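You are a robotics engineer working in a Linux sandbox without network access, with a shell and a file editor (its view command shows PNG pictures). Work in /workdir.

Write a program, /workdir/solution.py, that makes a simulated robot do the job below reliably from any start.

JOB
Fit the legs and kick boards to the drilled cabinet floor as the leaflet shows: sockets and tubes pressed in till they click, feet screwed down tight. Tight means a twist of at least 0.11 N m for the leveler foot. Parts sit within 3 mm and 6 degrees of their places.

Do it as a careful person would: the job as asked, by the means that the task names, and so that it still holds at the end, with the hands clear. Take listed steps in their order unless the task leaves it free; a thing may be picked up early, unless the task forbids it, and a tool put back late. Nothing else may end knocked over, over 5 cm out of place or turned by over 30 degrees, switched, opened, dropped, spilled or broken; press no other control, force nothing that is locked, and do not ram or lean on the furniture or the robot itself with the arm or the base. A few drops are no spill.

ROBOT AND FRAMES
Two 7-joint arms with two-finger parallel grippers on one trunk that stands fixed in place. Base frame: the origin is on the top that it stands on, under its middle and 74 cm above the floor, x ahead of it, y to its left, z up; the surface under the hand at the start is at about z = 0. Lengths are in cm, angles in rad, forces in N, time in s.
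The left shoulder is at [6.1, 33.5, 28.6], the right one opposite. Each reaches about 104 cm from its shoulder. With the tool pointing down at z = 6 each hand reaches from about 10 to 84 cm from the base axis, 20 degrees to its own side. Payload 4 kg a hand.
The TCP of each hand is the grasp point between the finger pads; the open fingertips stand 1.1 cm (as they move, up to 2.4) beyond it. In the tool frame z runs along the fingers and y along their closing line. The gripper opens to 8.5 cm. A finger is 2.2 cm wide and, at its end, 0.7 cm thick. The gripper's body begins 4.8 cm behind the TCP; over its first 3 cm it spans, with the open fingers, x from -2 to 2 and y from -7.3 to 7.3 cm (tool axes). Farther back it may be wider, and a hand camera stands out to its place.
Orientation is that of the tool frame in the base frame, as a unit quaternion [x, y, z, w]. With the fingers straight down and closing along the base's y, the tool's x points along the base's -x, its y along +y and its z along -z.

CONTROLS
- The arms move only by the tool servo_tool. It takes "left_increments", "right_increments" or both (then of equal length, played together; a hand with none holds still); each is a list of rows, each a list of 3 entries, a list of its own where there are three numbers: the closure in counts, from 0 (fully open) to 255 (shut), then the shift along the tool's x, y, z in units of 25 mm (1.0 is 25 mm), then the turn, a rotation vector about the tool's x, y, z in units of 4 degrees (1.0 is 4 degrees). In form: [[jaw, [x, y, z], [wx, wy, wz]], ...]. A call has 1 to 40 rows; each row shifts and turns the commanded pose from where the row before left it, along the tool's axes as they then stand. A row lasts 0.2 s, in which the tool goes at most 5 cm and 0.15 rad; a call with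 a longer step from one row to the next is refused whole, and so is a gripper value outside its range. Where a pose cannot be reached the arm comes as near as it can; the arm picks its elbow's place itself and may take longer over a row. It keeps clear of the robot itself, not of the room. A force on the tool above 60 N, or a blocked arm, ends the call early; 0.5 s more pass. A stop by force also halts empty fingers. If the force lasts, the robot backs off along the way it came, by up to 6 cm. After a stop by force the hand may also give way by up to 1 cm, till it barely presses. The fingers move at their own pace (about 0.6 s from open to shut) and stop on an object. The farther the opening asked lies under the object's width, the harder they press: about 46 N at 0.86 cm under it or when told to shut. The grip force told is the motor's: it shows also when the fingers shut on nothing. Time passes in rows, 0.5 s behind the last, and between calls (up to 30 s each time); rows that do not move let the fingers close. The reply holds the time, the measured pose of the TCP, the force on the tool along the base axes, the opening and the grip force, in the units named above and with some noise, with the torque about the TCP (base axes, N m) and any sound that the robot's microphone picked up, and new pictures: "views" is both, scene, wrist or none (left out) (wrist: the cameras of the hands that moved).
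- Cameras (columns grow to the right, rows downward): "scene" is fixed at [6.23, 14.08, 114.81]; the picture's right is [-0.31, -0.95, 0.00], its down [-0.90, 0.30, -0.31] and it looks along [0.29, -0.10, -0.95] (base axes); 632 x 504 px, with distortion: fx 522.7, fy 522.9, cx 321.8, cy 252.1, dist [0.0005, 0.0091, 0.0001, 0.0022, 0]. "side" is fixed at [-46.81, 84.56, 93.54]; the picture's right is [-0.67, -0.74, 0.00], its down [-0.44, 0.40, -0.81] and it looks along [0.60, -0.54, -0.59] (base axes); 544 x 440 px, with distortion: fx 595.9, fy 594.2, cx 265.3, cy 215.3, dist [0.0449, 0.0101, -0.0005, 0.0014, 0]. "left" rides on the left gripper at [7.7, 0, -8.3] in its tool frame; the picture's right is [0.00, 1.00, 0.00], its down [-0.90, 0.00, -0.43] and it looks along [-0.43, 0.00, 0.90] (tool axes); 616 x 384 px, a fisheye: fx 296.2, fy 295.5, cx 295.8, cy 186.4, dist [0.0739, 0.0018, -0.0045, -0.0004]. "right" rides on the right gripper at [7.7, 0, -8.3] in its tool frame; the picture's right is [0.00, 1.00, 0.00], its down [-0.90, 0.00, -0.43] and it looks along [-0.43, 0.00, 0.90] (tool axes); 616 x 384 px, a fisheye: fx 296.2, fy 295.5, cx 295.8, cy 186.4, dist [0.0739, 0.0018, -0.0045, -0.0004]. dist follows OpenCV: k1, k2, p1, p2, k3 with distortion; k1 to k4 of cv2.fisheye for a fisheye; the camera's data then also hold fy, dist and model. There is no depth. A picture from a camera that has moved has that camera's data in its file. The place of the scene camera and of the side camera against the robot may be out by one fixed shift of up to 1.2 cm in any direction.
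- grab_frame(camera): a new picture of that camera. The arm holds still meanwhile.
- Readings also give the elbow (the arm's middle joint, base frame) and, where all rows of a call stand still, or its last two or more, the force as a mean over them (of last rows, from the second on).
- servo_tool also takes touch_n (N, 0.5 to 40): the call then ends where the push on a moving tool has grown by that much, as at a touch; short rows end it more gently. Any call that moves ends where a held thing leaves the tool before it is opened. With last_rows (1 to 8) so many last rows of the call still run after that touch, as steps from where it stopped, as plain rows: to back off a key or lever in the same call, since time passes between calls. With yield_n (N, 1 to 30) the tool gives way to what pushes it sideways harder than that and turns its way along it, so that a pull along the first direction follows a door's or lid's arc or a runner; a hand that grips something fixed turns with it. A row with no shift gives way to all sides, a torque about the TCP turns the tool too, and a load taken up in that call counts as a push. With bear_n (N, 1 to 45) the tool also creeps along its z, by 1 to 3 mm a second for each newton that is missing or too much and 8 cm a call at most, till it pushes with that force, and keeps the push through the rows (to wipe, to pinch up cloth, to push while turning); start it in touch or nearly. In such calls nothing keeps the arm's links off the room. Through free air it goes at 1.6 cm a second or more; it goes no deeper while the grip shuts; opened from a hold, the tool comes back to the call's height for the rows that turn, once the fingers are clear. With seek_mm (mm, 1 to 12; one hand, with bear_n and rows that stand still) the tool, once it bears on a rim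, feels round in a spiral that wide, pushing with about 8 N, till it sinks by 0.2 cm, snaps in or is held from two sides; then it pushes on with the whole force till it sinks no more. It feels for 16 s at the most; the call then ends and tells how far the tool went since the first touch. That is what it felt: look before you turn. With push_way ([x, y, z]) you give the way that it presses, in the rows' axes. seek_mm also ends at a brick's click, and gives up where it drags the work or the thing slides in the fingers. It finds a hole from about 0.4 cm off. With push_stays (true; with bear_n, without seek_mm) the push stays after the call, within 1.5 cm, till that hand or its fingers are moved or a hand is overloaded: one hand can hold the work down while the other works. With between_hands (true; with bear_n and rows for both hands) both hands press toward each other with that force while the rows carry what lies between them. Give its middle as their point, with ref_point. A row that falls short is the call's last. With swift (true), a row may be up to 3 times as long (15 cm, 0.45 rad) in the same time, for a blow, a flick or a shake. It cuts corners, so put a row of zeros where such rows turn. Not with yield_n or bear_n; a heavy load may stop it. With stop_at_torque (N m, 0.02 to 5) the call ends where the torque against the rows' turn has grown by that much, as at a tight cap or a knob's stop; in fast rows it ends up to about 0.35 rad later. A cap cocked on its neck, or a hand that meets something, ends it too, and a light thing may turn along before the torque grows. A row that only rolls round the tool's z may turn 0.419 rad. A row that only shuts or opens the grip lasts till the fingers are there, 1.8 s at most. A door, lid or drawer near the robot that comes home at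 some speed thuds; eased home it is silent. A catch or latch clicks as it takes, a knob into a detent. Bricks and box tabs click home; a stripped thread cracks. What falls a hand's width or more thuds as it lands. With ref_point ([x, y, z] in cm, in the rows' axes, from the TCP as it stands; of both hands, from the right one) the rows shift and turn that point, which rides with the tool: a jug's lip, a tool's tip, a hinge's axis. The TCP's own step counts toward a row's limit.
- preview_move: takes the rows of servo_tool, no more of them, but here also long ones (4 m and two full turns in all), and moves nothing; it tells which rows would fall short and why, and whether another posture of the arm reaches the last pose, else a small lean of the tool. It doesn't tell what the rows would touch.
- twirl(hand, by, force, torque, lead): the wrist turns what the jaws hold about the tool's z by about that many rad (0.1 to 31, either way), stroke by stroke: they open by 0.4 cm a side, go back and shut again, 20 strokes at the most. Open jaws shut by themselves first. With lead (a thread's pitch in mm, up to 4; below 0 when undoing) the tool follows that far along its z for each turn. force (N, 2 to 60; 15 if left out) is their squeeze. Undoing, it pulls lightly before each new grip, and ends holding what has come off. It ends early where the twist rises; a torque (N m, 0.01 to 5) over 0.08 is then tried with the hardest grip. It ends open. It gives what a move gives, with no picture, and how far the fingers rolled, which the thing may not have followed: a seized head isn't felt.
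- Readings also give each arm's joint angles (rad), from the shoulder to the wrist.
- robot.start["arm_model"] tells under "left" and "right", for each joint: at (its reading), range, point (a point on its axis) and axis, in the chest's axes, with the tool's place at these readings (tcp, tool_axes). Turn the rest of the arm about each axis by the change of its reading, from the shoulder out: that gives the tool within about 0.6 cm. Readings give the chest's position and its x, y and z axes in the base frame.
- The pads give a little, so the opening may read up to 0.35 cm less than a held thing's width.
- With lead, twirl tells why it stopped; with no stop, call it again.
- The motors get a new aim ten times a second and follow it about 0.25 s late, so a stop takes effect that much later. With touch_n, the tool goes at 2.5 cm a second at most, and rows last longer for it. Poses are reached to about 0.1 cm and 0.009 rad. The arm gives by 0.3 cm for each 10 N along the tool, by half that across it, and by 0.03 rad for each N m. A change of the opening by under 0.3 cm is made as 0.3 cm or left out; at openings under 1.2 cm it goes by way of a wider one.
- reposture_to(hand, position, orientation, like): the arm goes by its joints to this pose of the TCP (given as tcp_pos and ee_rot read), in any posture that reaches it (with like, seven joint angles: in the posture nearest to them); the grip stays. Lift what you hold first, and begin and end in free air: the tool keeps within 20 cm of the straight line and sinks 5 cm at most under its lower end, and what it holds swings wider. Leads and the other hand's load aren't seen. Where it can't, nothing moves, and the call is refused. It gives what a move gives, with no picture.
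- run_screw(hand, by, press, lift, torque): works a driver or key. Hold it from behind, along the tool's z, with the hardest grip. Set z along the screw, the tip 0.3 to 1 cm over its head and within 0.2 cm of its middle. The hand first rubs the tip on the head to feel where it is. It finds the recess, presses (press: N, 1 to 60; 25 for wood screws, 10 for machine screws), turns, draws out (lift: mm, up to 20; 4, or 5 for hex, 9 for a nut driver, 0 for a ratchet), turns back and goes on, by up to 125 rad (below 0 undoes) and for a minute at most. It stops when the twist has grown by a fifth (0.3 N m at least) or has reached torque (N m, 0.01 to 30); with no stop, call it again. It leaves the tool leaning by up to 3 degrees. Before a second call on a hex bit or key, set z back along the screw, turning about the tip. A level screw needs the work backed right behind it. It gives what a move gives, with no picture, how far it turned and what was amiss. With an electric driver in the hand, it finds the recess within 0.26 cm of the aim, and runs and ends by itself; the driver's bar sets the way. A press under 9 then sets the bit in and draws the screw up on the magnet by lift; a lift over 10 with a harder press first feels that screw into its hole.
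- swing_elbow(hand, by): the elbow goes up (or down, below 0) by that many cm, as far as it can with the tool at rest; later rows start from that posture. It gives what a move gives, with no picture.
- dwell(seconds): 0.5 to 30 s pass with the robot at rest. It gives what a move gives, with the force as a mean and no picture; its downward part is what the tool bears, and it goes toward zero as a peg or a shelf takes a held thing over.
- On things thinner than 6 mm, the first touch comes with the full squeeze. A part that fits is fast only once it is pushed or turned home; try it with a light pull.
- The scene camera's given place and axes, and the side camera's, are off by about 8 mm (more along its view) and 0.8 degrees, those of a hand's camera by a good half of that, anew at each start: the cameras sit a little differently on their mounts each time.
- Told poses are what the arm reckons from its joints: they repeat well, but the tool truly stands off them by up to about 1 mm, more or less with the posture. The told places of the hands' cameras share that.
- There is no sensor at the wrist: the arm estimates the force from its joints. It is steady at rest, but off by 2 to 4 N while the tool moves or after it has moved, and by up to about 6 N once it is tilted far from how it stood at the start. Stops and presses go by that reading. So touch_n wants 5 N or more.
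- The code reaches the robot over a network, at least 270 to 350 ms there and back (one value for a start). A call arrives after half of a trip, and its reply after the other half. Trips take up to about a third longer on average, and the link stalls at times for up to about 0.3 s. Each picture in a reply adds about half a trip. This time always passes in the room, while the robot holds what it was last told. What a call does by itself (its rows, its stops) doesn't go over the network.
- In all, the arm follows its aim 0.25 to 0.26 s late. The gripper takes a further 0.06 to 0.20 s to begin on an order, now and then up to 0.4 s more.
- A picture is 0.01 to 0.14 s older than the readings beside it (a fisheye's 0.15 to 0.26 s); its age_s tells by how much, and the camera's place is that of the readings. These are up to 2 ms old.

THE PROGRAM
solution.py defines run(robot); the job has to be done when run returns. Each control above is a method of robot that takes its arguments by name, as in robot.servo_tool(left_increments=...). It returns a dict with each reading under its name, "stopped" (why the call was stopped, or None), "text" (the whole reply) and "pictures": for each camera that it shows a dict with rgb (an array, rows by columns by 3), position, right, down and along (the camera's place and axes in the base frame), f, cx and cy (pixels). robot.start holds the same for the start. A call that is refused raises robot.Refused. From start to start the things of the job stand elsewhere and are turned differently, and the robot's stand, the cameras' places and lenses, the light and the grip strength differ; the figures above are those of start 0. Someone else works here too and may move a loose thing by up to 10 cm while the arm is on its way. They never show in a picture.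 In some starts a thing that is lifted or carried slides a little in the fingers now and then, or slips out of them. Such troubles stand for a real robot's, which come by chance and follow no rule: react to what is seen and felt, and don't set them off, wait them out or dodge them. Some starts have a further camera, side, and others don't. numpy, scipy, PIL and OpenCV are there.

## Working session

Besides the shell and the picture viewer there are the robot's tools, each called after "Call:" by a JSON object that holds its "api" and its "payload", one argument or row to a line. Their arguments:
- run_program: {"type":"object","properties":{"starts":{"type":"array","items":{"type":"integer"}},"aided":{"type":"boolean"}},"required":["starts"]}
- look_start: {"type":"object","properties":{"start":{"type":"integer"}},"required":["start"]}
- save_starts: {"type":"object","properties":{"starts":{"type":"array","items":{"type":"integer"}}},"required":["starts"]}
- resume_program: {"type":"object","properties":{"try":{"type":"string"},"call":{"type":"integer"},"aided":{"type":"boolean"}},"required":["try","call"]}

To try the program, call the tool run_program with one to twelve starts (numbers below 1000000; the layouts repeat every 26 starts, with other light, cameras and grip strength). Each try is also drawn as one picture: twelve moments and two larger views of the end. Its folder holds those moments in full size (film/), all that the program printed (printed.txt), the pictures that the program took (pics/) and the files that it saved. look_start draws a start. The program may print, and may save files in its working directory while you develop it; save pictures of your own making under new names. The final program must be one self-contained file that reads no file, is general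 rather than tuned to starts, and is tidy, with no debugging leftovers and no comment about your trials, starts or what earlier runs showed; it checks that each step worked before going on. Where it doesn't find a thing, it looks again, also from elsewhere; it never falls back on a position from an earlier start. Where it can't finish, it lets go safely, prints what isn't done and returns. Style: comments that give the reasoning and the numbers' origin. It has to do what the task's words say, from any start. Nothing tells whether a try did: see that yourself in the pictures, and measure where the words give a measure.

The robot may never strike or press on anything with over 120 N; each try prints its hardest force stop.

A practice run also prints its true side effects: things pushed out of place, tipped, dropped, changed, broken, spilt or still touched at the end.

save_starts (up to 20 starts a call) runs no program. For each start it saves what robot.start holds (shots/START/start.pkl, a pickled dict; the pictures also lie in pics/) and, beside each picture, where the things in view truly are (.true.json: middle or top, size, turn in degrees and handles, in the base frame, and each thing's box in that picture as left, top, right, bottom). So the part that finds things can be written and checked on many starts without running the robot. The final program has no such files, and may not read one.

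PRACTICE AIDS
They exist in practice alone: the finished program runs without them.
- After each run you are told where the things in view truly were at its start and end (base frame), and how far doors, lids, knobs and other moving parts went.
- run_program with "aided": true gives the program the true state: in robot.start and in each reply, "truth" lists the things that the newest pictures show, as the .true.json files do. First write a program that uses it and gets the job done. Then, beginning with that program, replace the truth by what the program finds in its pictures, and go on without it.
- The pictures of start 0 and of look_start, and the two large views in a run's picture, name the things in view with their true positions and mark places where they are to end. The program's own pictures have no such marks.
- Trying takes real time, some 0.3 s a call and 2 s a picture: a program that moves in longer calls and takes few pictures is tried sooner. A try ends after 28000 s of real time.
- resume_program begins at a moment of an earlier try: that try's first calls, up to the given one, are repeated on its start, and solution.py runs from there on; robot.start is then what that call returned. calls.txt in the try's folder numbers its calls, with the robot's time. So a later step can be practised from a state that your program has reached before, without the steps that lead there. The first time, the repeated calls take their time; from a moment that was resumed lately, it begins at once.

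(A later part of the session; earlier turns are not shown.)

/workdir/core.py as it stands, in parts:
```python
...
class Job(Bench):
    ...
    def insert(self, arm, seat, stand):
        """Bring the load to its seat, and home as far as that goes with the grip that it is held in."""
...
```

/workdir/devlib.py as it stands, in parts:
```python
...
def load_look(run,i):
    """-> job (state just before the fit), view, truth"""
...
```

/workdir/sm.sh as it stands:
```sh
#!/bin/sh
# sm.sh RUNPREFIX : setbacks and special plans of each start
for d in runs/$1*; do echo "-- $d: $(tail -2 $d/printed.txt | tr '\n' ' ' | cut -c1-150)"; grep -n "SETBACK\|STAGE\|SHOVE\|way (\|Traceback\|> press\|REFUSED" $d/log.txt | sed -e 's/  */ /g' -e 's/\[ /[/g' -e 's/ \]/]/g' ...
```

Call:
{"api": "run_program", "payload": {
  "starts": [317,323,326,333,335,337,312,314],
  "aided": true
}}

```text
start 317: the program ran to its end; ended at 1346 s after 429 calls; force stops 0; side effects: none; picture: runs/024_start317/film.png
truly, at the start (base frame, cm): drilled cabinet floor middle [36.5, 12.0, 0.9], turned -93.0 degrees; long kick board middle [45.9, 52.2, 4.5], turned -170.0 degrees; short kick board middle [37.5, 40.2, 4.5], turned 180.0 degrees; corner connector middle [35.7, 32.3, 4.5], turned 59.0 degrees; leveler socket middle [37.9, -30.9, 2.1], turned -7.0 degrees; leveler socket middle [30.1, -13.1, 2.3], turned 89.0 degrees; leveler socket middle [55.6, -20.5, 2.1], turned -165.0 degrees; leveler socket middle [50.4, -9.5, 2.3], turned -90.0 degrees; leveler tube middle [17.6, 22.1, 1.4], turned 79.0 degrees; leveler tube middle [14.6, -13.8, 1.4], turned 4.0 degrees; leveler tube middle [41.8, -17.5, 4.6], turned -90.0 degrees; leveler tube middle [27.7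, -32.3, 1.4], turned -26.0 degrees; leveler foot middle [13.5, -24.5, 1.7], turned 70.0 degrees; leveler foot middle [6.7, 9.4, 1.7], turned 37.0 degrees; leveler foot middle [50.3, -33.3, 1.7], turned 125.0 degrees; leveler foot middle [32.4, -21.6, 1.8], turned -9.0 degrees
truly, at the end (base frame, cm): drilled cabinet floor middle [36.2, 11.6, 0.9], turned -99.0 degrees; long kick board middle [27.0, 11.9, 6.3], turned -99.0 degrees; short kick board middle [39.1, 22.3, 6.3], turned 171.0 degrees; corner connector middle [27.5, 26.2, 6.3], turned -99.0 degrees; leveler socket middle [27.3, 3.4, 2.7], turned 103.0 degrees; leveler socket middle [45.1, 19.8, 2.7], turned 155.0 degrees; leveler socket middle [30.3, 22.2, 2.7], turned 9.0 degrees; leveler socket middle [42.1, 1.0, 2.7], turned -103.0 degrees; leveler tube middle [27.3, 3.4, 6.9], turned -114.0 degrees; leveler tube middle [30.3, 22.2, 6.9], turned -84.0 degrees; leveler tube middle [42.1, 1.0, 6.9], turned -54.0 degrees; leveler tube middle [45.1, 19.8, 6.9], turned -85.0 degrees; leveler foot middle [27.3, 3.4, 11.6], turned -63.0 degrees; leveler foot middle [30.3, 22.2, 11.6], turned -52.0 degrees; leveler foot middle [45.1, 19.8, 11.5], turned -163.0 degrees; leveler foot middle [42.1, 1.0, 11.6], turned 15.0 degrees
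All parts are fitted.
t 1346.1 calls 429 cpu 76

start 323: the program ran to its end; ended at 1827 s after 575 calls; force stops 0; side effects: none; picture: runs/024_start323/film.png
truly, at the start (base frame, cm): drilled cabinet floor middle [28.9, -9.1, 0.9], turned -88.0 degrees; long kick board middle [25.5, 28.4, 4.5], turned 3.0 degrees; short kick board middle [27.5, 20.2, 4.5], turned 180.0 degrees; corner connector middle [31.1, 9.8, 4.5], turned -73.0 degrees; leveler socket middle [20.7, -32.6, 2.2], turned -106.0 degrees; leveler socket middle [-8.6, -16.1, 2.1], turned -163.0 degrees; leveler socket middle [31.8, -29.5, 2.3], turned -90.0 degrees; leveler socket middle [40.4, -29.5, 2.3], turned -90.0 degrees; leveler tube middle [15.4, -59.2, 1.4], turned 132.0 degrees; leveler tube middle [1.6, -16.6, 1.4], turned -54.0 degrees; leveler tube middle [2.9, -43.4, 1.4], turned 132.0 degrees; leveler tube middle [46.2, -38.4, 1.4], turned -14.0 degrees; leveler foot middle [31.8, -38.0, 1.7], turned -55.0 degrees; leveler foot middle [34.5, -58.4, 1.7], turned -140.0 degrees; leveler foot middle [32.6, -48.6, 1.7], turned 96.0 degrees; leveler foot middle [44.5, -55.4, 1.7], turned 153.0 degrees
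truly, at the end (base frame, cm): drilled cabinet floor middle [28.5, -9.4, 0.9], turned -91.0 degrees; long kick board middle [19.4, -10.6, 6.3], turned -91.0 degrees; short kick board middle [29.8, 1.6, 6.3], turned 180.0 degrees; corner connector middle [17.6, 3.6, 6.3], turned -91.0 degrees; leveler socket middle [36.0, -19.0, 2.7], turned -132.0 degrees; leveler socket middle [21.0, -18.9, 2.7], turned -118.0 degrees; leveler socket middle [21.1, 0.1, 2.7], turned 33.0 degrees; leveler socket middle [36.1, 0.0, 2.7], turned -75.0 degrees; leveler tube middle [21.0, -18.9, 6.9], turned -55.0 degrees; leveler tube middle [36.1, 0.0, 6.9], turned 102.0 degrees; leveler tube middle [21.1, 0.1, 6.9], turned -51.0 degrees; leveler tube middle [36.0, -19.0, 6.9], turned -64.0 degrees; leveler foot middle [21.0, -18.9, 11.6], turned 5.0 degrees; leveler foot middle [36.1, 0.0, 11.5], turned 31.0 degrees; leveler foot middle [21.1, 0.1, 11.5], turned -34.0 degrees; leveler foot middle [36.0, -19.0, 11.5], turned -166.0 degrees
Setback: a socket has been set down by feel.
All parts are fitted.
t 1826.4 calls 574 cpu 120

start 326: the program ran to its end; ended at 4024 s after 892 calls; force stops 0; side effects: none; picture: runs/024_start326/film.png
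truly, at the start (base frame, cm): drilled cabinet floor middle [35.5, -17.0, 0.9], turned -90.0 degrees; long kick board middle [29.4, 29.8, 4.5], turned -12.0 degrees; short kick board middle [35.7, 5.8, 4.5], turned 3.0 degrees; corner connector middle [24.5, 14.0, 4.5], turned 61.0 degrees; leveler socket middle [17.1, -20.7, 2.1], turned -11.0 degrees; leveler socket middle [33.2, -39.5, 2.3], turned -90.0 degrees; leveler socket middle [41.8, -39.5, 2.3], turned -90.0 degrees; leveler socket middle [50.4, -39.5, 2.3], turned -90.0 degrees; leveler tube middle [9.3, -45.5, 1.4], turned -115.0 degrees; leveler tube middle [17.4, -31.8, 1.4], turned 95.0 degrees; leveler tube middle [51.5, -26.3, 1.4], turned 70.0 degrees; leveler tube middle [23.8, -63.0, 1.4], turned -94.0 degrees; leveler foot middle [12.6, -59.9, 1.7], turned 171.0 degrees; leveler foot middle [37.5, -65.9, 1.7], turned 40.0 degrees; leveler foot middle [53.0, -66.4, 1.7], turned 90.0 degrees; leveler foot middle [50.4, -55.0, 1.9], turned -90.0 degrees
truly, at the end (base frame, cm): drilled cabinet floor middle [35.4, -17.0, 0.9], turned -90.0 degrees; long kick board middle [25.8, -13.7, 11.7], turned -83.0 degrees; short kick board middle [35.7, 5.8, 4.5], turned 3.0 degrees; corner connector middle [24.5, 14.0, 4.5], turned 61.0 degrees; leveler socket middle [43.0, -26.5, 2.7], turned 83.0 degrees; leveler socket middle [27.9, -7.6, 2.7], turned 62.0 degrees; leveler socket middle [28.0, -26.6, 2.7], turned -87.0 degrees; leveler socket middle [42.9, -7.5, 2.7], turned -115.0 degrees; leveler tube middle [28.0, -26.6, 6.9], turned -60.0 degrees; leveler tube middle [42.9, -7.5, 6.9], turned 44.0 degrees; leveler tube middle [27.9, -7.6, 6.9], turned 0.0 degrees; leveler tube middle [43.0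, -26.5, 6.9], turned -59.0 degrees; leveler foot middle [12.6, -59.9, 1.7], turned 171.0 degrees; leveler foot middle [37.5, -65.9, 1.7], turned 40.0 degrees; leveler foot middle [53.0, -66.4, 1.7], turned 90.0 degrees; leveler foot middle [50.4, -55.0, 1.9], turned -90.0 degrees
Setback: the fingers have not got a socket as they should.
Setback: a long board has slipped out of the fingers.
Setback: a long board is not to be seen.
Setback: a long board is not to be seen.
Setback: a long board is not to be seen.
Setback: a long board is not to be seen.
Setback: a long board is not to be seen.
Setback: a long board is not to be seen.
Setback: a long board is not to be seen.
Setback: a long board is not to be seen.
Setback: a long board is not to be seen.
Setback: a long board is not to be seen.
Setback: a long board is not to be seen.
Setback: a long board is not to be seen.
Setback: a long board is not to be seen.
Setback: a long board is not to be seen.
Setback: a long board is not to be seen.
Giving up: a long board cannot be fitted.
Not fitted: 1 x long board, 1 x short board, 1 x connector, 4 x foot.
t 4024.2 calls 892 cpu 2052

start 333: the program ran to its end; ended at 1483 s after 454 calls; force stops 0; side effects: none; picture: runs/024_start333/film.png
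truly, at the start (base frame, cm): drilled cabinet floor middle [37.4, -2.5, 0.9], turned -99.0 degrees; long kick board middle [44.3, 34.4, 4.5], turned -1.0 degrees; short kick board middle [37.5, 20.2, 4.5], turned 180.0 degrees; corner connector middle [11.8, 19.1, 4.5], turned -88.0 degrees; leveler socket middle [12.3, -7.8, 2.1], turned 100.0 degrees; leveler socket middle [18.3, -32.6, 2.1], turned 144.0 degrees; leveler socket middle [33.6, -33.0, 2.3], turned 149.0 degrees; leveler socket middle [50.4, -29.5, 2.3], turned -90.0 degrees; leveler tube middle [11.4, -50.9, 1.4], turned -13.0 degrees; leveler tube middle [53.2, -52.4, 1.4], turned 154.0 degrees; leveler tube middle [41.6, -33.2, 1.4], turned -179.0 degrees; leveler tube middle [32.0, -24.2, 1.4], turned -3.0 degrees; leveler foot middle [25.9, -56.4, 1.7], turned 73.0 degrees; leveler foot middle [24.0, -41.7, 1.8], turned 2.0 degrees; leveler foot middle [40.9, -59.7, 1.7], turned -178.0 degrees; leveler foot middle [54.8, -44.8, 1.8], turned -112.0 degrees
truly, at the end (base frame, cm): drilled cabinet floor middle [36.8, -2.6, 0.9], turned -101.0 degrees; long kick board middle [27.7, -2.0, 6.3], turned -101.0 degrees; short kick board middle [40.2, 8.0, 6.3], turned 169.0 degrees; corner connector middle [28.5, 12.3, 6.3], turned -98.0 degrees; leveler socket middle [42.3, -13.4, 2.7], turned 140.0 degrees; leveler socket middle [31.4, 8.2, 2.7], turned -156.0 degrees; leveler socket middle [27.6, -10.5, 2.7], turned 107.0 degrees; leveler socket middle [46.1, 5.2, 2.7], turned -7.0 degrees; leveler tube middle [27.6, -10.5, 6.9], turned -41.0 degrees; leveler tube middle [42.3, -13.4, 6.9], turned 94.0 degrees; leveler tube middle [31.4, 8.2, 6.9], turned -149.0 degrees; leveler tube middle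 [46.1, 5.2, 6.9], turned 138.0 degrees; leveler foot middle [42.3, -13.4, 11.5], turned -102.0 degrees; leveler foot middle [27.6, -10.5, 11.5], turned -60.0 degrees; leveler foot middle [46.1, 5.2, 11.5], turned -91.0 degrees; leveler foot middle [31.4, 8.2, 11.5], turned 19.0 degrees
Setback: the fingers have not got a socket as they should.
All parts are fitted.
t 1482.3 calls 454 cpu 103

start 335: the program ran to its end; ended at 2500 s after 785 calls; force stops 0; side effects: none; picture: runs/024_start335/film.png
truly, at the start (base frame, cm): drilled cabinet floor middle [35.3, 18.6, 0.9], turned 86.0 degrees; long kick board middle [43.4, 53.0, 4.5], turned -158.0 degrees; short kick board middle [26.1, 40.1, 4.5], turned -180.0 degrees; corner connector middle [15.2, 25.3, 4.5], turned -88.0 degrees; leveler socket middle [3.8, -12.4, 2.1], turned -131.0 degrees; leveler socket middle [14.5, -4.0, 2.1], turned -79.0 degrees; leveler socket middle [23.8, -35.2, 2.1], turned 73.0 degrees; leveler socket middle [50.4, -9.5, 2.3], turned -90.0 degrees; leveler tube middle [38.6, -13.8, 1.4], turned -92.0 degrees; leveler tube middle [13.2, 6.3, 1.4], turned -169.0 degrees; leveler tube middle [49.1, -38.3, 1.4], turned -109.0 degrees; leveler tube middle [33.8, -35.7, 1.4], turned -62.0 degrees; leveler foot middle [30.5, -13.4, 1.7], turned -84.0 degrees; leveler foot middle [31.1, -21.7, 1.8], turned -170.0 degrees; leveler foot middle [39.3, -20.7, 1.7], turned 157.0 degrees; leveler foot middle [40.8, -35.3, 1.7], turned 174.0 degrees
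truly, at the end (base frame, cm): drilled cabinet floor middle [35.7, 18.7, 0.9], turned 83.0 degrees; long kick board middle [44.9, 18.7, 6.3], turned 83.0 degrees; short kick board middle [33.2, 7.9, 6.3], turned -7.0 degrees; corner connector middle [45.0, 4.5, 6.3], turned 80.0 degrees; leveler socket middle [29.5, 29.1, 2.7], turned -34.0 degrees; leveler socket middle [27.1, 10.3, 2.7], turned 152.0 degrees; leveler socket middle [44.4, 27.2, 2.7], turned 5.0 degrees; leveler socket middle [42.0, 8.4, 2.7], turned -37.0 degrees; leveler tube middle [44.4, 27.2, 6.9], turned -34.0 degrees; leveler tube middle [42.0, 8.4, 6.9], turned -67.0 degrees; leveler tube middle [29.5, 29.1, 6.9], turned 9.0 degrees; leveler tube middle [27.1, 10.3, 6.9], turned -20.0 degrees; leveler foot middle [44.4, 27.2, 11.6], turned -29.0 degrees; leveler foot middle [29.5, 29.1, 11.6], turned -162.0 degrees; leveler foot middle [27.1, 10.3, 11.5], turned -166.0 degrees; leveler foot middle [42.0, 8.4, 11.5], turned -177.0 degrees
All parts are fitted.
t 2499.7 calls 785 cpu 295

start 337: the program ran to its end; ended at 1536 s after 471 calls; force stops 0; side effects: none; picture: runs/024_start337/film.png
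truly, at the start (base frame, cm): drilled cabinet floor middle [38.3, 12.1, 0.9], turned -90.0 degrees; long kick board middle [37.5, 49.7, 4.5], turned 180.0 degrees; short kick board middle [40.2, 38.6, 4.5], turned 2.0 degrees; corner connector middle [15.2, 26.4, 4.5], turned -97.0 degrees; leveler socket middle [23.5, -14.4, 2.2], turned -93.0 degrees; leveler socket middle [32.6, -12.6, 2.2], turned -23.0 degrees; leveler socket middle [41.8, -9.5, 2.3], turned -90.0 degrees; leveler socket middle [50.4, -9.5, 2.3], turned -90.0 degrees; leveler tube middle [15.5, 13.5, 1.4], turned 147.0 degrees; leveler tube middle [34.4, -37.5, 1.4], turned -98.0 degrees; leveler tube middle [13.6, 2.1, 1.4], turned -23.0 degrees; leveler tube middle [65.8, -15.9, 1.4], turned -126.0 degrees; leveler foot middle [41.3, -28.3, 1.8], turned -2.0 degrees; leveler foot middle [54.2, -21.1, 1.7], turned 32.0 degrees; leveler foot middle [11.7, -8.8, 1.7], turned -124.0 degrees; leveler foot middle [12.5, -23.2, 1.7], turned -168.0 degrees
truly, at the end (base frame, cm): drilled cabinet floor middle [37.8, 12.0, 0.9], turned -93.0 degrees; long kick board middle [28.7, 11.3, 6.3], turned -93.0 degrees; short kick board middle [39.5, 23.0, 6.3], turned 177.0 degrees; corner connector middle [27.4, 25.5, 6.3], turned -91.0 degrees; leveler socket middle [29.8, 2.9, 2.7], turned -61.0 degrees; leveler socket middle [45.8, 21.1, 2.7], turned 148.0 degrees; leveler socket middle [30.8, 21.9, 2.7], turned 3.0 degrees; leveler socket middle [44.8, 2.1, 2.7], turned -102.0 degrees; leveler tube middle [30.8, 21.9, 6.9], turned 71.0 degrees; leveler tube middle [45.8, 21.1, 6.9], turned 11.0 degrees; leveler tube middle [29.8, 2.9, 6.9], turned 117.0 degrees; leveler tube middle [44.8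, 2.1, 6.9], turned -92.0 degrees; leveler foot middle [29.8, 2.9, 11.5], turned 85.0 degrees; leveler foot middle [45.8, 21.1, 11.5], turned -3.0 degrees; leveler foot middle [44.8, 2.1, 11.5], turned -31.0 degrees; leveler foot middle [30.8, 21.9, 11.6], turned 135.0 degrees
Setback: a tube has slipped out of the fingers.
All parts are fitted.
t 1535.7 calls 470 cpu 84

start 312: the program ran to its end; ended at 1412 s after 423 calls; force stops 0; side effects: none; picture: runs/024_start312/film.png
truly, at the start (base frame, cm): drilled cabinet floor middle [26.2, 2.4, 0.9], turned 88.0 degrees; long kick board middle [35.4, 45.5, 4.5], turned -36.0 degrees; short kick board middle [37.5, 30.2, 4.5], turned 180.0 degrees; corner connector middle [36.9, 23.8, 4.5], turned -124.0 degrees; leveler socket middle [25.3, -22.6, 2.2], turned 46.0 degrees; leveler socket middle [35.7, -42.6, 2.1], turned 89.0 degrees; leveler socket middle [41.8, -19.5, 2.3], turned -90.0 degrees; leveler socket middle [50.4, -19.5, 2.3], turned -90.0 degrees; leveler tube middle [5.1, -20.8, 1.4], turned -64.0 degrees; leveler tube middle [45.8, 0.2, 1.4], turned 138.0 degrees; leveler tube middle [45.9, -41.3, 1.4], turned -36.0 degrees; leveler tube middle [53.8, -31.4, 4.6], turned 49.0 degrees; leveler foot middle [55.0, -39.9, 1.7], turned -107.0 degrees; leveler foot middle [45.2, -30.8, 1.7], turned 144.0 degrees; leveler foot middle [8.2, -10.1, 1.7], turned -164.0 degrees; leveler foot middle [24.5, -47.3, 1.7], turned 69.0 degrees
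truly, at the end (base frame, cm): drilled cabinet floor middle [25.5, 2.4, 0.9], turned 79.0 degrees; long kick board middle [34.6, 1.8, 6.3], turned 79.0 degrees; short kick board middle [22.2, -8.3, 6.3], turned -11.0 degrees; corner connector middle [33.7, -12.6, 6.3], turned 77.0 degrees; leveler socket middle [31.0, -8.4, 2.7], turned 27.0 degrees; leveler socket middle [16.3, -5.5, 2.7], turned 82.0 degrees; leveler socket middle [20.0, 13.2, 2.7], turned 52.0 degrees; leveler socket middle [34.7, 10.3, 2.7], turned -136.0 degrees; leveler tube middle [20.0, 13.2, 6.9], turned -52.0 degrees; leveler tube middle [16.3, -5.5, 6.9], turned 20.0 degrees; leveler tube middle [34.7, 10.3, 6.9], turned -55.0 degrees; leveler tube middle [31.0, -8.4, 6.9], turned 38.0 degrees; leveler foot middle [31.0, -8.4, 11.6], turned -116.0 degrees; leveler foot middle [20.0, 13.2, 11.6], turned -111.0 degrees; leveler foot middle [34.7, 10.3, 11.6], turned -149.0 degrees; leveler foot middle [16.3, -5.5, 11.5], turned 128.0 degrees
All parts are fitted.
t 1411.8 calls 423 cpu 68

start 314: the program ran to its end; ended at 1506 s after 462 calls; force stops 0; side effects: none; picture: runs/024_start314/film.png
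truly, at the start (base frame, cm): drilled cabinet floor middle [37.1, 7.9, 0.9], turned 177.0 degrees; long kick board middle [28.8, 47.8, 4.5], turned 3.0 degrees; short kick board middle [35.8, 29.9, 4.5], turned -10.0 degrees; corner connector middle [15.8, -10.3, 4.5], turned -8.0 degrees; leveler socket middle [18.4, -17.9, 2.1], turned -141.0 degrees; leveler socket middle [13.3, 14.3, 2.1], turned -91.0 degrees; leveler socket middle [41.8, -19.5, 2.3], turned -90.0 degrees; leveler socket middle [47.7, -42.8, 2.1], turned -64.0 degrees; leveler tube middle [36.5, -13.1, 1.4], turned 136.0 degrees; leveler tube middle [26.5, -14.3, 1.4], turned -159.0 degrees; leveler tube middle [33.2, -27.5, 4.6], turned -5.0 degrees; leveler tube middle [22.1, -41.4, 1.4], turned -137.0 degrees; leveler foot middle [18.6, -30.2, 1.7], turned -120.0 degrees; leveler foot middle [41.0, -31.2, 1.7], turned 163.0 degrees; leveler foot middle [52.5, -24.0, 1.7], turned 71.0 degrees; leveler foot middle [39.2, -38.5, 1.8], turned 2.0 degrees
truly, at the end (base frame, cm): drilled cabinet floor middle [36.5, 8.2, 0.9], turned 173.0 degrees; long kick board middle [36.6, 17.4, 6.3], turned 173.0 degrees; short kick board middle [47.4, 5.7, 6.3], turned 83.0 degrees; corner connector middle [50.8, 17.6, 6.3], turned 174.0 degrees; leveler socket middle [26.2, 2.0, 2.7], turned -143.0 degrees; leveler socket middle [45.0, -0.4, 2.7], turned -82.0 degrees; leveler socket middle [28.1, 16.9, 2.7], turned 13.0 degrees; leveler socket middle [46.9, 14.4, 2.7], turned 50.0 degrees; leveler tube middle [26.2, 2.0, 6.9], turned 142.0 degrees; leveler tube middle [45.0, -0.4, 6.9], turned -98.0 degrees; leveler tube middle [46.9, 14.4, 6.9], turned 123.0 degrees; leveler tube middle [28.1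, 16.9, 6.9], turned -38.0 degrees; leveler foot middle [26.2, 2.0, 11.5], turned 164.0 degrees; leveler foot middle [45.0, -0.4, 11.5], turned 157.0 degrees; leveler foot middle [46.9, 14.4, 11.6], turned 44.0 degrees; leveler foot middle [28.1, 16.9, 11.6], turned 122.0 degrees
Setback: a long board is not where it was.
All parts are fitted.
t 1506.1 calls 460 cpu 82
```

```bash
cd /workdir && ./sm.sh 024 130 10 && grep -n "long board" runs/024_start326/log.txt | head -12 | cut -c1-220; cat st.sh ctx.sh
```

```text
-- runs/024_start312: All parts are fitted. t 1411.8 calls 423 cpu 68 
298: plan left cost 5.2 grip 0.5 [5.44 -20.88 1.35] -> [26.33 2.12 3.11] STAGE tilt 90
-- runs/024_start314: All parts are fitted. t 1506.1 calls 460 cpu 82 
283: plan left cost 5.2 grip 1.7 [26.36 -14.35 1.41] -> [12. 9. 4.55] STAGE tilt 0
344: plan right cost 5.6 grip 1.6 [22.08 -41.41 1.35] -> [36.8 7.67 6.37] STAGE tilt 0
409: !! SETBACK a long board is not where it was
486: REFUSED reposture_to it found no way there; nothing moved
487: !! SETBACK the right arm refuses a move: it found no way there; nothing moved
489: REFUSED reposture_to it found no way there; nothing moved
490: !! SETBACK the right arm refuses a move: it found no way there; nothing moved
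-- runs/024_start317: All parts are fitted. t 1346.1 calls 429 cpu 76 
329: plan right cost 5.8 grip 1.7 [17.6 22.15 1.44] -> [15. 21. 4.55] STAGE tilt 0
-- runs/024_start323: All parts are fitted. t 1826.4 calls 574 cpu 120 
185: plan left cost 18.9 grip 3.0 [31.72 -28.98 2.17] -> [28.83 -9.27 4.25] STAGE tilt 110
207: !! SETBACK a socket has been set down by feel
383: plan left cost 7.4 grip 1.6 [1.69 -16.72 1.49] -> [51. 24. 4.55] STAGE tilt 0
444: plan right cost 5.2 grip 0.5 [15.36 -59.15 1.44] -> [28.9 -9.26 3.19] STAGE tilt 90
544: plan right cost 7.5 grip 0.5 [2.97 -43.54 1.43] -> [28.76 -9.19 3.31] STAGE tilt 90
557: REFUSED reposture_to it found no way there; nothing moved
558: !! SETBACK the right arm refuses a move: it found no way there; nothing moved
-- runs/024_start326: Not fitted: 1 x long board, 1 x short board, 1 x connector, 4 x foot. t 4024.2 calls 892 cpu 2052 
123: plan left cost 18.5 grip 3.0 [33.37 -38.95 2.01] -> [35.48 -16.91 4.29] STAGE tilt 110
163: plan left cost 19.2 grip 3.0 [41.57 -38.92 2.11] -> [35.3 -17. 4.26] STAGE tilt 110
176: !! SETBACK the fingers have not got a socket as they should
378: plan left cost 6.1 grip 1.6 [51.55 -26.13 1.38] -> [60. 15. 4.55] STAGE tilt 0
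451: !! SETBACK a long board has slipped out of the fingers
531: !! SETBACK a long board is not to be seen
613: !! SETBACK a long board is not to be seen
693: !! SETBACK a long board is not to be seen
773: !! SETBACK a long board is not to be seen
853: !! SETBACK a long board is not to be seen
-- runs/024_start333: All parts are fitted. t 1482.3 calls 454 cpu 103 
130: !! SETBACK the fingers have not got a socket as they should
359: plan right cost 7.8 grip 0.9 [42.08 -33.19 1.44] -> [19.08 -33.81 1.44] SHOVE tilt 90
400: plan left cost 5.1 grip 0.5 [19.2 -33.98 1.46] -> [37.27 -2.57 3.27] STAGE tilt 90
-- runs/024_start335: All parts are fitted. t 2499.7 calls 785 cpu 295 
246: plan right cost 4.1 grip 0.5 [13.22 6.27 1.4] -> [35.36 18.78 3.12] STAGE tilt 90
304: plan right cost 5.3 grip 1.7 [48.99 -38.21 1.38] -> [66. -24. 4.55] STAGE tilt 0
361: plan left cost 13.9 grip 8.0 [38.65 -13.84 1.41] -> [59.64 -14.47 1.41] SHOVE tilt 90
420: plan right cost 13.0 grip 8.0 [39.12 -13.91 1.41] -> [54.11 -14.15 1.41] SHOVE tilt 89
473: plan right cost 12.3 grip 8.0 [39.31 -13.94 1.49] -> [54.31 -14.18 1.49] SHOVE tilt 90
526: plan right cost 12.3 grip 8.0 [39.44 -13.95 1.45] -> [54.44 -14.16 1.45] SHOVE tilt 90
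579: plan right cost 12.3 grip 8.0 [39.65 -13.94 1.46] -> [54.64 -14.17 1.46] SHOVE tilt 90
636: plan right cost 12.3 grip 8.0 [39.72 -13.94 1.43] -> [54.72 -14.17 1.43] SHOVE tilt 89
689: plan right cost 12.3 grip 8.0 [39.76 -13.99 1.43] -> [54.75 -14.17 1.43] SHOVE tilt 89
743: plan right cost 12.3 grip 8.0 [39.87 -13.96 1.43] -> [54.87 -14.15 1.43] SHOVE tilt 90
-- runs/024_start337: All parts are fitted. t 1535.7 calls 470 cpu 84 
279: plan right cost 5.0 grip 1.6 [15.28 13.57 1.38] -> [15. 15. 4.55] STAGE tilt 0
319: !! SETBACK a tube has slipped out of the fingers
395: plan right cost 5.1 grip 1.7 [34.42 -37.42 1.38] -> [66. -24. 4.55] STAGE tilt 0
408: REFUSED reposture_to it found no way there; nothing moved
409: !! SETBACK the right arm refuses a move: it found no way there; nothing moved
46:  long board [29.4  29.89  4.47] tilt 0.0 sc 0.66 ERR [ 0.    0.09 -0.03] ttilt 0 dyaw 0.2
199:    long board [29.4  29.89  4.47] tilt 0.0 sc 0.66 ERR [ 0.    0.09 -0.03] ttilt 0 dyaw 0.2
431:== checkpoint 247 long board t 628.5 cpu 71
432:> step long board
435:  > choose long board
442:    part long board [29.41 29.97  4.47] tilt 0.0 sc 0.72 ERR [ 0.01  0.17 -0.03] ttilt 0 dyaw 0.2 moved [0.   0.08 0.  ]
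451:    !! SETBACK a long board has slipped out of the fingers
526:== checkpoint 301 long board t 842.4 cpu 209
527:> step long board
530:  > choose long board
531:    !! SETBACK a long board is not to be seen
608:== checkpoint 344 long board t 1068.7 cpu 345
#!/bin/sh
# st.sh RUN FROMPATTERN [nth] [lines] [cols]: story (drops, plans, setbacks, studies) from a pattern on
n=$(grep -n "$2" runs/$1/log.txt | sed -n "${3:-1}p" | cut -d: -f1)
tail -n +$n runs/$1/log.txt | grep "DROP\|SETBACK\|plan \|studied\|checkpoint\|part .*moved\|load " | sed -e 's/  */ /g' -e 's/\[ /[/g' -e 's/ \]/]/g' -e 's/ cpu.*//' -e 's/ first:.*//' -e 's/ moved.*//' -e 's/== checkpoint/==/' | awk '/^ *part/{if(seen[$0]++>0)next} {print}' | cut -c1-${5:-150} | head -${4:-40}
#!/bin/sh
# ctx.sh RUN PATTERN before after [nth] [cols]
n=$(grep -n -- "$2" runs/$1/log.txt | sed -n "${5:-1}p" | cut -d: -f1)
sed -n "$((n-$3)),$((n+$4))p" runs/$1/log.txt | sed -e 's/stopped in row \([0-9]*\) ([a-z]* hand): TOUCH.*/TOUCH r\1/' -e 's/  */ /g' -e 's/\[ /[/g' -e 's/ \]/]/g' -e "s/'touch_n'/t/" -e 's/ q $//' | cut -c1-${6:-190}
```

View /workdir/runs/024_start326/film.png

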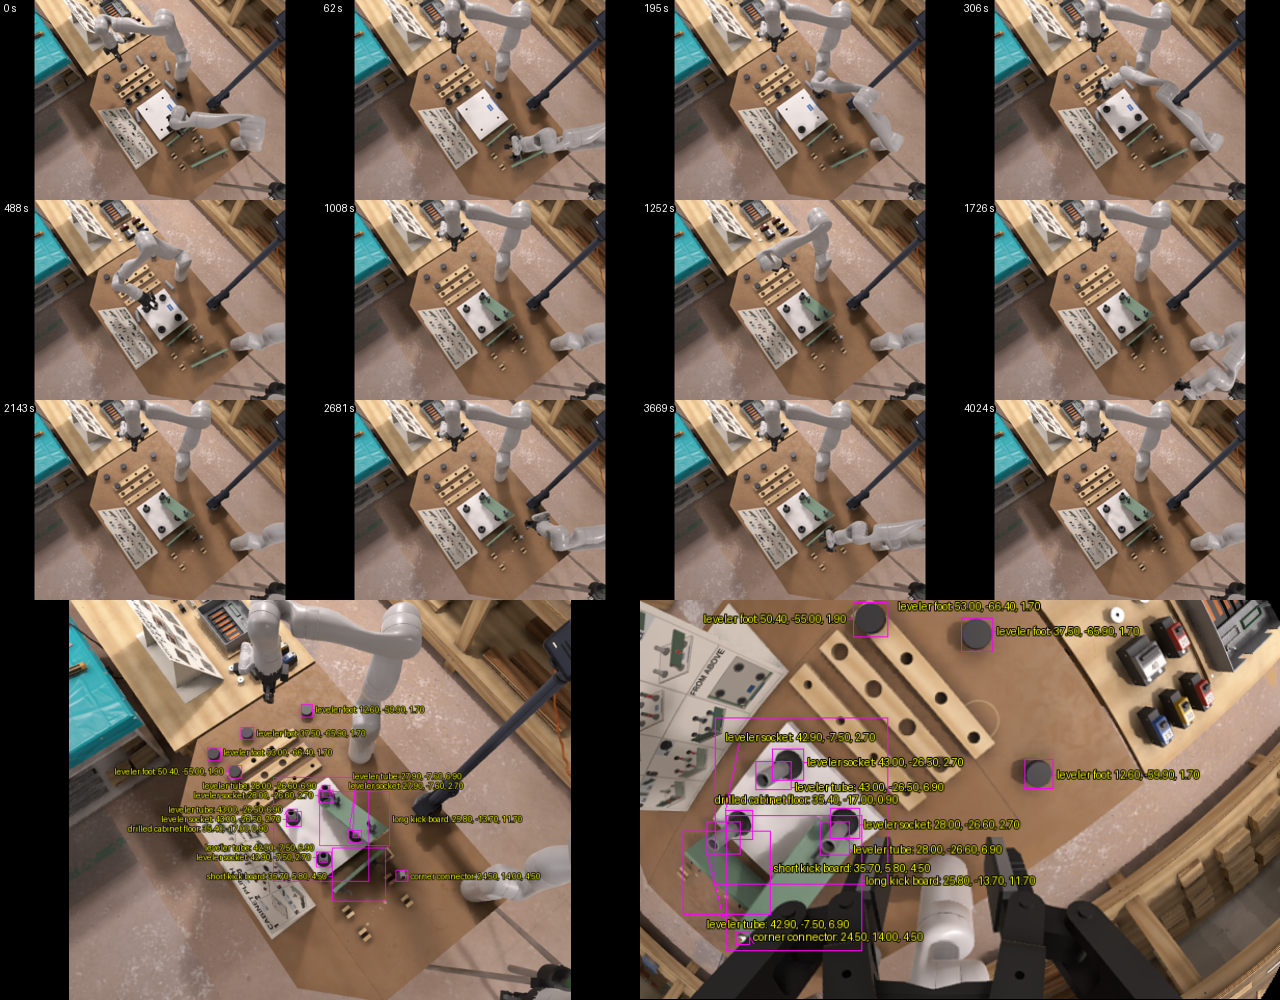

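```bash
cd /workdir && ./ctx.sh 024_start326 "long board has slipped" 14 24 1 230; cat dev/see.py; cat devlib.py
```

```text
 > come_for 
 #248 631s L servo1 at [27.97 -7.5 16.73] off [-0.04 -0.05 0.08] F [1.1 -0.1 -0.9] w 3.84
 #249 635s L repos at [20.29 19.02 29.12] off [-0.03 0.02 -0.] F [0.7 -0.2 -2.1] w 3.84 q [1.1 0.4 0.6 1.8 -0.1 1.8 -1.8] 
 #250 638s L repos at [29.23 27.52 14.78] off [-0.02 0.01 0.01] F [-1.6 0.1 -1.6] w 3.84 q [1. 0.6 1.1 2.1 -0.4 1.2 -2.6] 
 #251 look 54 left
 part long board [29.41 29.97 4.47] tilt 0.0 sc 0.72 ERR [0.01 0.17 -0.03] ttilt 0 dyaw 0.2 moved [0. 0.08 0.]
 > pick_up 
 #252 641s L servo8 {t: 12} at [29.22 27.62 11.27] off [-0. -0.01 0.02] F [0.3 0.4 -1.2] w 3.84
 #253 643s L servo7 {t: 8} at [29.22 27.62 7.84] off [-0. -0.01 -0.05] F [-0.7 0.9 -1.2] w 3.84
 #254 645s L servo1 at [29.22 27.6 7.82] off [-0. 0.01 -0.03] F [-0.7 0.7 -0.9] w 1.21
 #255 646s L servo4 at [29.21 27.62 14.8] off [0.01 -0.01 -0.01] F [-1.7 -1. -2.1] w 1.21
 > insert left 
 #256 648s L repos at [31.29 27.11 20.06] off [-0.05 0.03 -0.05] F [0. 0.5 -2.6] w 1.21 q [1.1 0.5 1.2 2. -0.3 1.3 -2.6] 
 TEXT reposture_to ['stopped (left hand): the held thing left the tool; the commanded pose is now the measured one']
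 !! SETBACK a long board has slipped out of the fingers
> recover
 #258 653s L servo4 at [26.93 -9.61 29.82] off [-0.37 -0.3 -0.01] F [-0.2 0.4 -2.] w 0.0
 #259 654s L servo1 at [26.52 -10.03 29.76] off [0.04 0.12 0.05] F [0.2 0. -0.8] w 0.0
 > review 
 #260 656s L servo1 at [26.5 -9.98 29.81] off [0.06 0.07 -0.] F [0.9 0.4 -0.4] w 5.2
 #261 660s L repos at [35.42 -9.49 26.25] off [0.02 0.02 0.02] F [0. 1.1 -0.1] w 5.2 q [1. 0.5 0. 1.3 0. 1.3 -1.3] 
 #262 look 55 left
 #263 666s L repos at [28.71 -10.15 27.28] off [-0.06 -0.01 0.07] F [0. -0.3 -0.2] w 5.2 q [1.2 0.6 0. 1.2 0.1 1.6 -2.6] 
 #264 look 56 left
 #265 671s L repos at [45.52 25.55 37.45] off [0.02 -0.02 -0.04] F [0.9 -0.9 -1.6] w 5.2 q [0.3 0.2 0.1 1.4 0. 1.6 -1.3] 
 #266 676s L repos at [28.86 52.17 43.44] off [0.05 -0.04 -0.04] F [0.4 -0.1 0.1] w 5.2 q [-0.6 -0.1 0.1 1.6 0. 1.6 -0.] 
 #267 681s R repos at [30.36 -23.52 24.53] off [0.02 0.01 0.05] F [-0.6 -1.1 0.4] w 4.23 q [0. -0. -0.1 2.1 -0.2 1.1 -1.5] 
 #268 look 57 right
 floor True floor [35.52 -17.07 0.87] tilt 0.2 sc 0.58 ERR [0.12 -0.07 -0.03] ttilt 0 dyaw 0.2 change [0.06 -0.02 -0.03] [0.19 0.02 -0.06]
 part short board [35.87 5.84 4.47] tilt 0.0 sc 0.63 ERR [0.17 0.04 -0.03] ttilt 0 dyaw 0.1 moved [0.03 0.01 -0.01]
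 #269 701s R repos at [33.97 -59.69 31.27] off [-0.03 -0.01 0.02] F [-0.9 0.1 -0.6] w 4.23 q [-0.5 0.3 -0. 1.5 0.4 1.5 -2.2] 
 #270 look 58 right
 #271 710s R repos at [30.87 -45.38 29.49] off [-0.04 -0.01 -0.] F [-1.4 -1.2 -0.2] w 4.23 q [-0.7 -0.3 0. 2.3 -0.3 0.9 0.7] 
 #272 look 59 right
 #273 715s R repos at [37.27 -5.93 28.18] off [0.07 -0.08 -0.01] F [-1.3 -1.1 -0.4] w 4.23 q [0.2 0. -0.7 2. 0.2 0.7 -0.4] 
 #274 look 60 right
 #275 723s R repos at [22.6 -7.31 28.12] off [0.03 -0.03 0.02] F [0.8 -0.4 0.1] w 4.23 q [0.5 -0.1 -0.1 2.1 -0.5 1.1 1.6] 
 #276 look 61 right
 #277 729s R repos at [28.92 -52.1 43.4] off [0.01 -0. 0.01] F [-0.4 -1.3 -0.4] w 4.23 q [-0.7 -0.1 0. 1.6 0. 1.6 -0.] 
# see.py RUN x y z size looks... : crops round a point
import sys; sys.path.insert(0,'/workdir')
from devlib import *
run=sys.argv[1]; p=np.array(sys.argv[2:5],float); size=int(sys.argv[5]); ims=[]
for k in sys.argv[6:]:
    job,v,tr=load_look(run,int(k)); ims.append(draw(v,[],zoom=p,size=size,sc=max(1,round(170/size))))
grid(ims,3)
# development only: fake robot start + logging wrapper
import pickle, numpy as np
class FakeRobot:
    class Refused(Exception): pass
    def __init__(s,i): s.start=pickle.load(open(f'/workdir/shots/{i}/start.pkl','rb'))
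import glob, math
import core
from core import *
KIND={'drilled cabinet floor':'floor','long kick board':'long board','short kick board':'short board','corner connector':'connector','leveler socket':'socket','leveler tube':'tube','leveler foot':'foot'}
def true_thing(t):
    k=KIND[t['name']]; c=np.array(t['centre']); yaw=t['yaw']*DEG
    if k=='floor': p=flat(c[0],c[1],yaw)
    elif k in BOARDS: p=flat(c[0],c[1],yaw,c[2]-4.5)@shift([0,-2.35,0])
    elif k=='connector': p=flat(c[0],c[1],yaw,c[2]-4.5)@shift([-.4,-.4,0])
    elif k=='tube' and t['tilt']>60: p=flat(c[0],c[1],yaw,c[2])@turn(Y,math.pi/2)@shift([0,0,-4.55])
    else: p=shift(c-[0,0,height(k)/2])
    th=Thing(k,p); th.true=t; return th
class Stub:
    class Refused(Exception): pass
def surveys(): return sorted(glob.glob('/workdir/runs/*/survey.pkl'),key=lambda f:int(f.split('start')[1].split('/')[0]))
def load_survey(f):
    if isinstance(f,int): f=glob.glob(f'/workdir/runs/*_start{f}/survey.pkl')[0]
    D=pickle.load(open(f,'rb')); r=Stub(); r.start=D['start']
    arms={s:Arm(r,s) for s in ('left','right')}; views=[]
    for d in D['data']:
        for s,a in arms.items(): a.q,a.tool,a.width=d['q'][s],d['tool'][s],d['width'][s]
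        v=View(d['picture'],arms[d['side']],arms.values()); v.tag=d['tag']; views.append(v)
    tr=[]
    for t in D['truth']:
        if t['name'] in KIND and not any(u.true['name']==t['name'] and length(np.subtract(u.true['centre'],t['centre']))<1 for u in tr): tr.append(true_thing(t))
    return arms,views,tr
def grid(ims,cols,out='/workdir/v/a.png',sc=1):
    ims=[cv2.resize(np.clip(i,0,255).astype(np.uint8),None,fx=sc,fy=sc,interpolation=cv2.INTER_AREA if sc<1 else cv2.INTER_CUBIC) for i in ims]
    ims=[np.dstack([i]*3) if i.ndim==2 else i for i in ims]
    H=max(i.shape[0] for i in ims);W=max(i.shape[1] for i in ims)
    ims=[cv2.copyMakeBorder(i,0,H-i.shape[0],0,W-i.shape[1],0) for i in ims]
    while len(ims)%cols: ims.append(ims[0]*0)
    cv2.imwrite(out,np.vstack([np.hstack(ims[i:i+cols]) for i in range(0,len(ims),cols)])[...,::-1])
def draw(view,things,solids=(),zoom=None,size=60,sc=4,reach=2):
    """picture (crop round zoom point) with model edges in green and found edges in red"""
    im=view.rgb
    if zoom is not None:
        c=view.pixels(np.asarray(zoom,float)); x0,y0=int(c[0])-size,int(c[1])-size
        im=cv2.warpAffine(im,np.float32([[sc,0,-(x0-.5)*sc-.5],[0,sc,-(y0-.5)*sc-.5]]),(2*size*sc,2*size*sc),flags=cv2.INTER_CUBIC)
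    else: x0=y0=0; im=cv2.resize(im,None,fx=sc,fy=sc,interpolation=cv2.INTER_CUBIC)
    im=np.ascontiguousarray(255*(np.clip(im,0,255)/255)**0.7).astype(np.uint8)
    for t in things:
        f=edges(t,view,list(solids),reach)
        for p,m,s in zip(view.pixels(f.points),f.miss,f.strength):
            u=(p-[x0,y0]+.5)*sc-.5
            cv2.circle(im,(int(round(u[0])),int(round(u[1]))),1,(0,255,0) if s>.3 and abs(m)<.8 else (255,255,0) if s>.3 else (255,0,0),-1)
    return im
def calibrated(f):
    arms,views,tr=load_survey(f)
    T=[t for t in tr if t.kind=='floor'][0]; fl=Thing('floor',T.pose)
    for r in (14,5): fit(fl,views,[],[2,2,0,0,0,.1],reach=r,mounts=list(arms.values()))
    return arms,views,tr,fl
np.set_printoptions(precision=2,suppress=True,linewidth=170)
def load_look(run,i):
    """-> job (state just before the fit), view, truth"""
    import os
    d=glob.glob(f'/workdir/runs/{run}*')[0] if not os.path.isdir(f'/workdir/runs/{run}') else f'/workdir/runs/{run}'
    L=pickle.load(open(f'{d}/look{i:03d}.pkl','rb')); job=pickle.loads(L['state'])
    patch(job)
    pic=dict(L['picture'],rgb=cv2.imread(f'{d}/look{i:03d}.png')[...,::-1])
    arm=[a for a in job.arms if a.side==L['side']][0]
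    return job,View(pic,arm,job.arms),L['truth']
def nearest(job,xy,kind=None): return min([p for p in job.parts if kind in (None,p.kind)],key=lambda p:length(p.middle()[:2]-xy))

def patch(job):
    for a in job.arms: a.trail=getattr(a,'trail',[])
    if hasattr(job,'furniture'):
        F={t.kind:t for t in job.furniture}; job.racks,job.leaflet=F.get('racks'),F.get('leaflet'); del job.furniture
        job.misses=[]
        if job.racks: job.blocks=[s.moved(job.racks.pose) for s in FIXTURES]
    for p in job.things():
        for k,v in vars(Thing('tube',None)).items():
            if not hasattr(p,k): setattr(p,k,v if k!='home' else p.seat is not None)
    for p in job.parts:
        if p.seat is not None: p.seat=min(SEATS[p.kind],key=lambda s:length(place(s)-place(p.seat)))
    return job
def offline(f):
    """a Job on a saved survey: -> job, views, truth"""
    arms,views,tr=load_survey(f)
    job=Job(arms['left'].robot); job.arms=[arms['left'],arms['right']]
    for a in job.arms: a.q=a.parked.copy(); a.tool=a.aim=a.chain.forward(a.q)[0]; a.width=8.5
    return job,views,tr
```

```bash
cd /workdir && python3 dev/see.py 024_start326 26 -13 10 170 55 56 57 60 61 62; python3 - <<'E'
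import sys; sys.path.insert(0,'/workdir')
from devlib import *
job,v,tr=load_look('024_start326',56)
print([t for t in tr if 'long' in t['name']])
E
```

```text
[{'name': 'long kick board', 'centre': [25.8, -13.7, 11.7], 'size': [27.2, 5.9, 9.0], 'yaw': -83.0, 'tilt': 102, 'foot_top_z': [1.8, 21.6]}]
```

View /workdir/v/a.png

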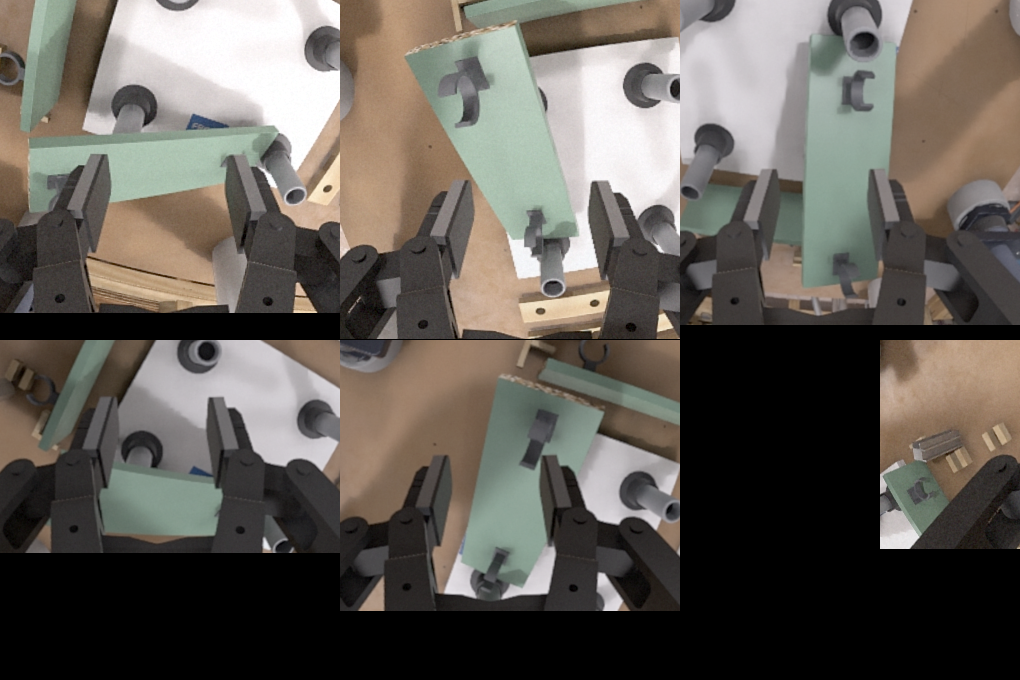

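```bash
cd /workdir && sed -n 40,62p runs/024_start326/log.txt | cut -c1-150; ./st.sh 024_start326 "checkpoint" 1 22 170
```

```text
  ends 0.00 -> 0.00 [ 51.61 -26.32   1.43] [ 0.34  0.94 -0.  ]
  ends 0.00 -> 0.01 [  9.19 -45.39   1.32] [-0.44 -0.9   0.02]
  floor [ 35.59 -17.01   0.9 ] tilt 0.0 sc 0.00 ERR [ 0.09 -0.01  0.  ] ttilt 0 dyaw 0.0
  racks [ 37.61 -47.55   0.9 ] tilt 0.0 sc 0.75
  leaflet [ 55.08 -17.03   6.8 ] tilt 0.0 sc 0.69
  short board [35.84  5.84  4.48] tilt 0.0 sc 0.60 ERR [ 0.14  0.04 -0.02] ttilt 0 dyaw 0.0
  long board [29.4  29.89  4.47] tilt 0.0 sc 0.66 ERR [ 0.    0.09 -0.03] ttilt 0 dyaw 0.2
  socket [ 50.56 -39.55   2.31] tilt 1.3 sc 0.80 ERR [ 0.16 -0.05  0.01] ttilt 0
  tube [ 51.61 -26.32   1.43] tilt 90.1 sc 0.70 ERR [ 0.11 -0.02  0.03] ttilt 90
  socket [ 17.26 -20.71   2.12] tilt 6.8 sc 0.59 ERR [ 0.16 -0.01  0.02] ttilt 0
  connector [24.61 13.99  4.48] tilt 0.0 sc 0.78 ERR [ 0.11 -0.01 -0.02] ttilt 0 dyaw 0.6
  tube [ 17.5  -31.79   1.41] tilt 90.1 sc 0.68 ERR [0.1  0.01 0.01] ttilt 90
  socket [ 33.37 -38.95   2.01] tilt 177.3 sc 0.47 ERR [ 0.17  0.55 -0.29] ttilt 0
  foot [ 37.6  -65.97   1.71] tilt 0.9 sc 0.79 ERR [ 0.1  -0.07  0.01] ttilt 0
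  foot [ 50.53 -55.1    1.8 ] tilt 0.6 sc 0.74 ERR [ 0.13 -0.1  -0.1 ] ttilt 0
  tube [ 23.89 -63.21   1.39] tilt 89.2 sc 0.56 ERR [ 0.09 -0.21 -0.01] ttilt 90
  foot [ 53.14 -66.41   1.75] tilt 0.9 sc 0.77 ERR [ 0.14 -0.01  0.05] ttilt 0
  foot [ 12.66 -59.91   1.65] tilt 0.2 sc 0.77 ERR [ 0.06 -0.01 -0.05] ttilt 0
  socket [ 41.57 -38.92   2.11] tilt 176.1 sc 0.43 ERR [-0.23  0.58 -0.19] ttilt 0
  tube [  9.19 -45.39   1.32] tilt 88.8 sc 0.49 ERR [-0.11  0.11 -0.08] ttilt 90
== checkpoint 38 socket t 120.1 cpu 39
> step socket
  > choose socket
== 38 socket t 120.1
 plan right cost 0.6 grip 0.0 [50.56 -39.55 2.31] -> [43.09 -7.51 2.7] seat tilt 0 z [0.02 -0.02 -1.] [-0. 0. -1.] open 6.35 5.15
 part socket [50.38 -39.4 2.32] tilt 1.3 sc 0.72 ERR [-0.02 0.1 0.02] ttilt 0
 load socket [43.11 -7.47 5.87] tilt 0.1 sc 0.74 ERR [0.01 0.13 -0.03] ttilt 1 change [0. 0.05 0.01] [-0. -0.1 -0.]
== 55 socket t 181.2
 plan left cost 1.4 grip 0.0 [17.26 -20.71 2.12] -> [42.99 -26.4 2.71] seat tilt 0 z [-0.12 -0.02 -0.99] [0. -0. -1.] open 6.35 5.15
 part socket [17.14 -20.64 2.15] tilt 0.3 sc 0.67 ERR [0.04 0.06 0.05] ttilt 0
 load socket [42.93 -26.43 5.92] tilt 0.3 sc 0.71 ERR [0.03 -0.03 0.02] ttilt 1 change [0.03 0.03 0.03] [0.1 -0. 0.]
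== 76 socket t 224.8
 plan left cost 18.5 grip 3.0 [33.37 -38.95 2.01] -> [35.48 -16.91 4.29] STAGE tilt 110 z [-0.43 -0.59 -0.68] [0.3 0.3 -0.9] open 8.2 7.0
 part socket [33.26 -39.42 2.19] tilt 1.7 sc 0.64 ERR [0.06 0.08 -0.11] ttilt 0
== 80 socket t 240.2
 plan right cost 2.3 grip 0.0 [33.26 -39.42 2.19] -> [27.95 -7.43 2.71] seat tilt 0 z [-0.02 -0.03 -1.] [0. 0. -1.] open 6.35 5.15
 part socket [33.29 -39.46 2.28] tilt 1.4 sc 0.69 ERR [0.09 0.04 -0.02] ttilt 0
 load socket [27.84 -7.39 5.89] tilt 0.5 sc 0.62 ERR [-0.16 0.01 -0.01] ttilt 1 change [0.02 0.04 0.02] [-0. -0.3 0.]
== 99 socket t 281.0
 plan left cost 19.2 grip 3.0 [41.57 -38.92 2.11] -> [35.3 -17. 4.26] STAGE tilt 110 z [0.64 -0.24 -0.73] [0.43 -0. -0.9] open 8.2 7.0
 part socket [42.41 -38.71 2.11] tilt 178.8 sc 0.45 ERR [0.61 0.79 -0.19] ttilt 0
 !! SETBACK the fingers have not got a socket as they should
 part tube [51.64 -26.33 1.39] tilt 89.6 sc 0.69 ERR [0.14 -0.03 -0.01] ttilt 90
 part tube [17.47 -31.77 1.34] tilt 89.9 sc 0.57 ERR [0.07 0.03 -0.06] ttilt 90
 part foot [37.49 -66.03 1.62] tilt 1.5 sc 0.68 ERR [-0.01 -0.13 -0.08] ttilt 0
```

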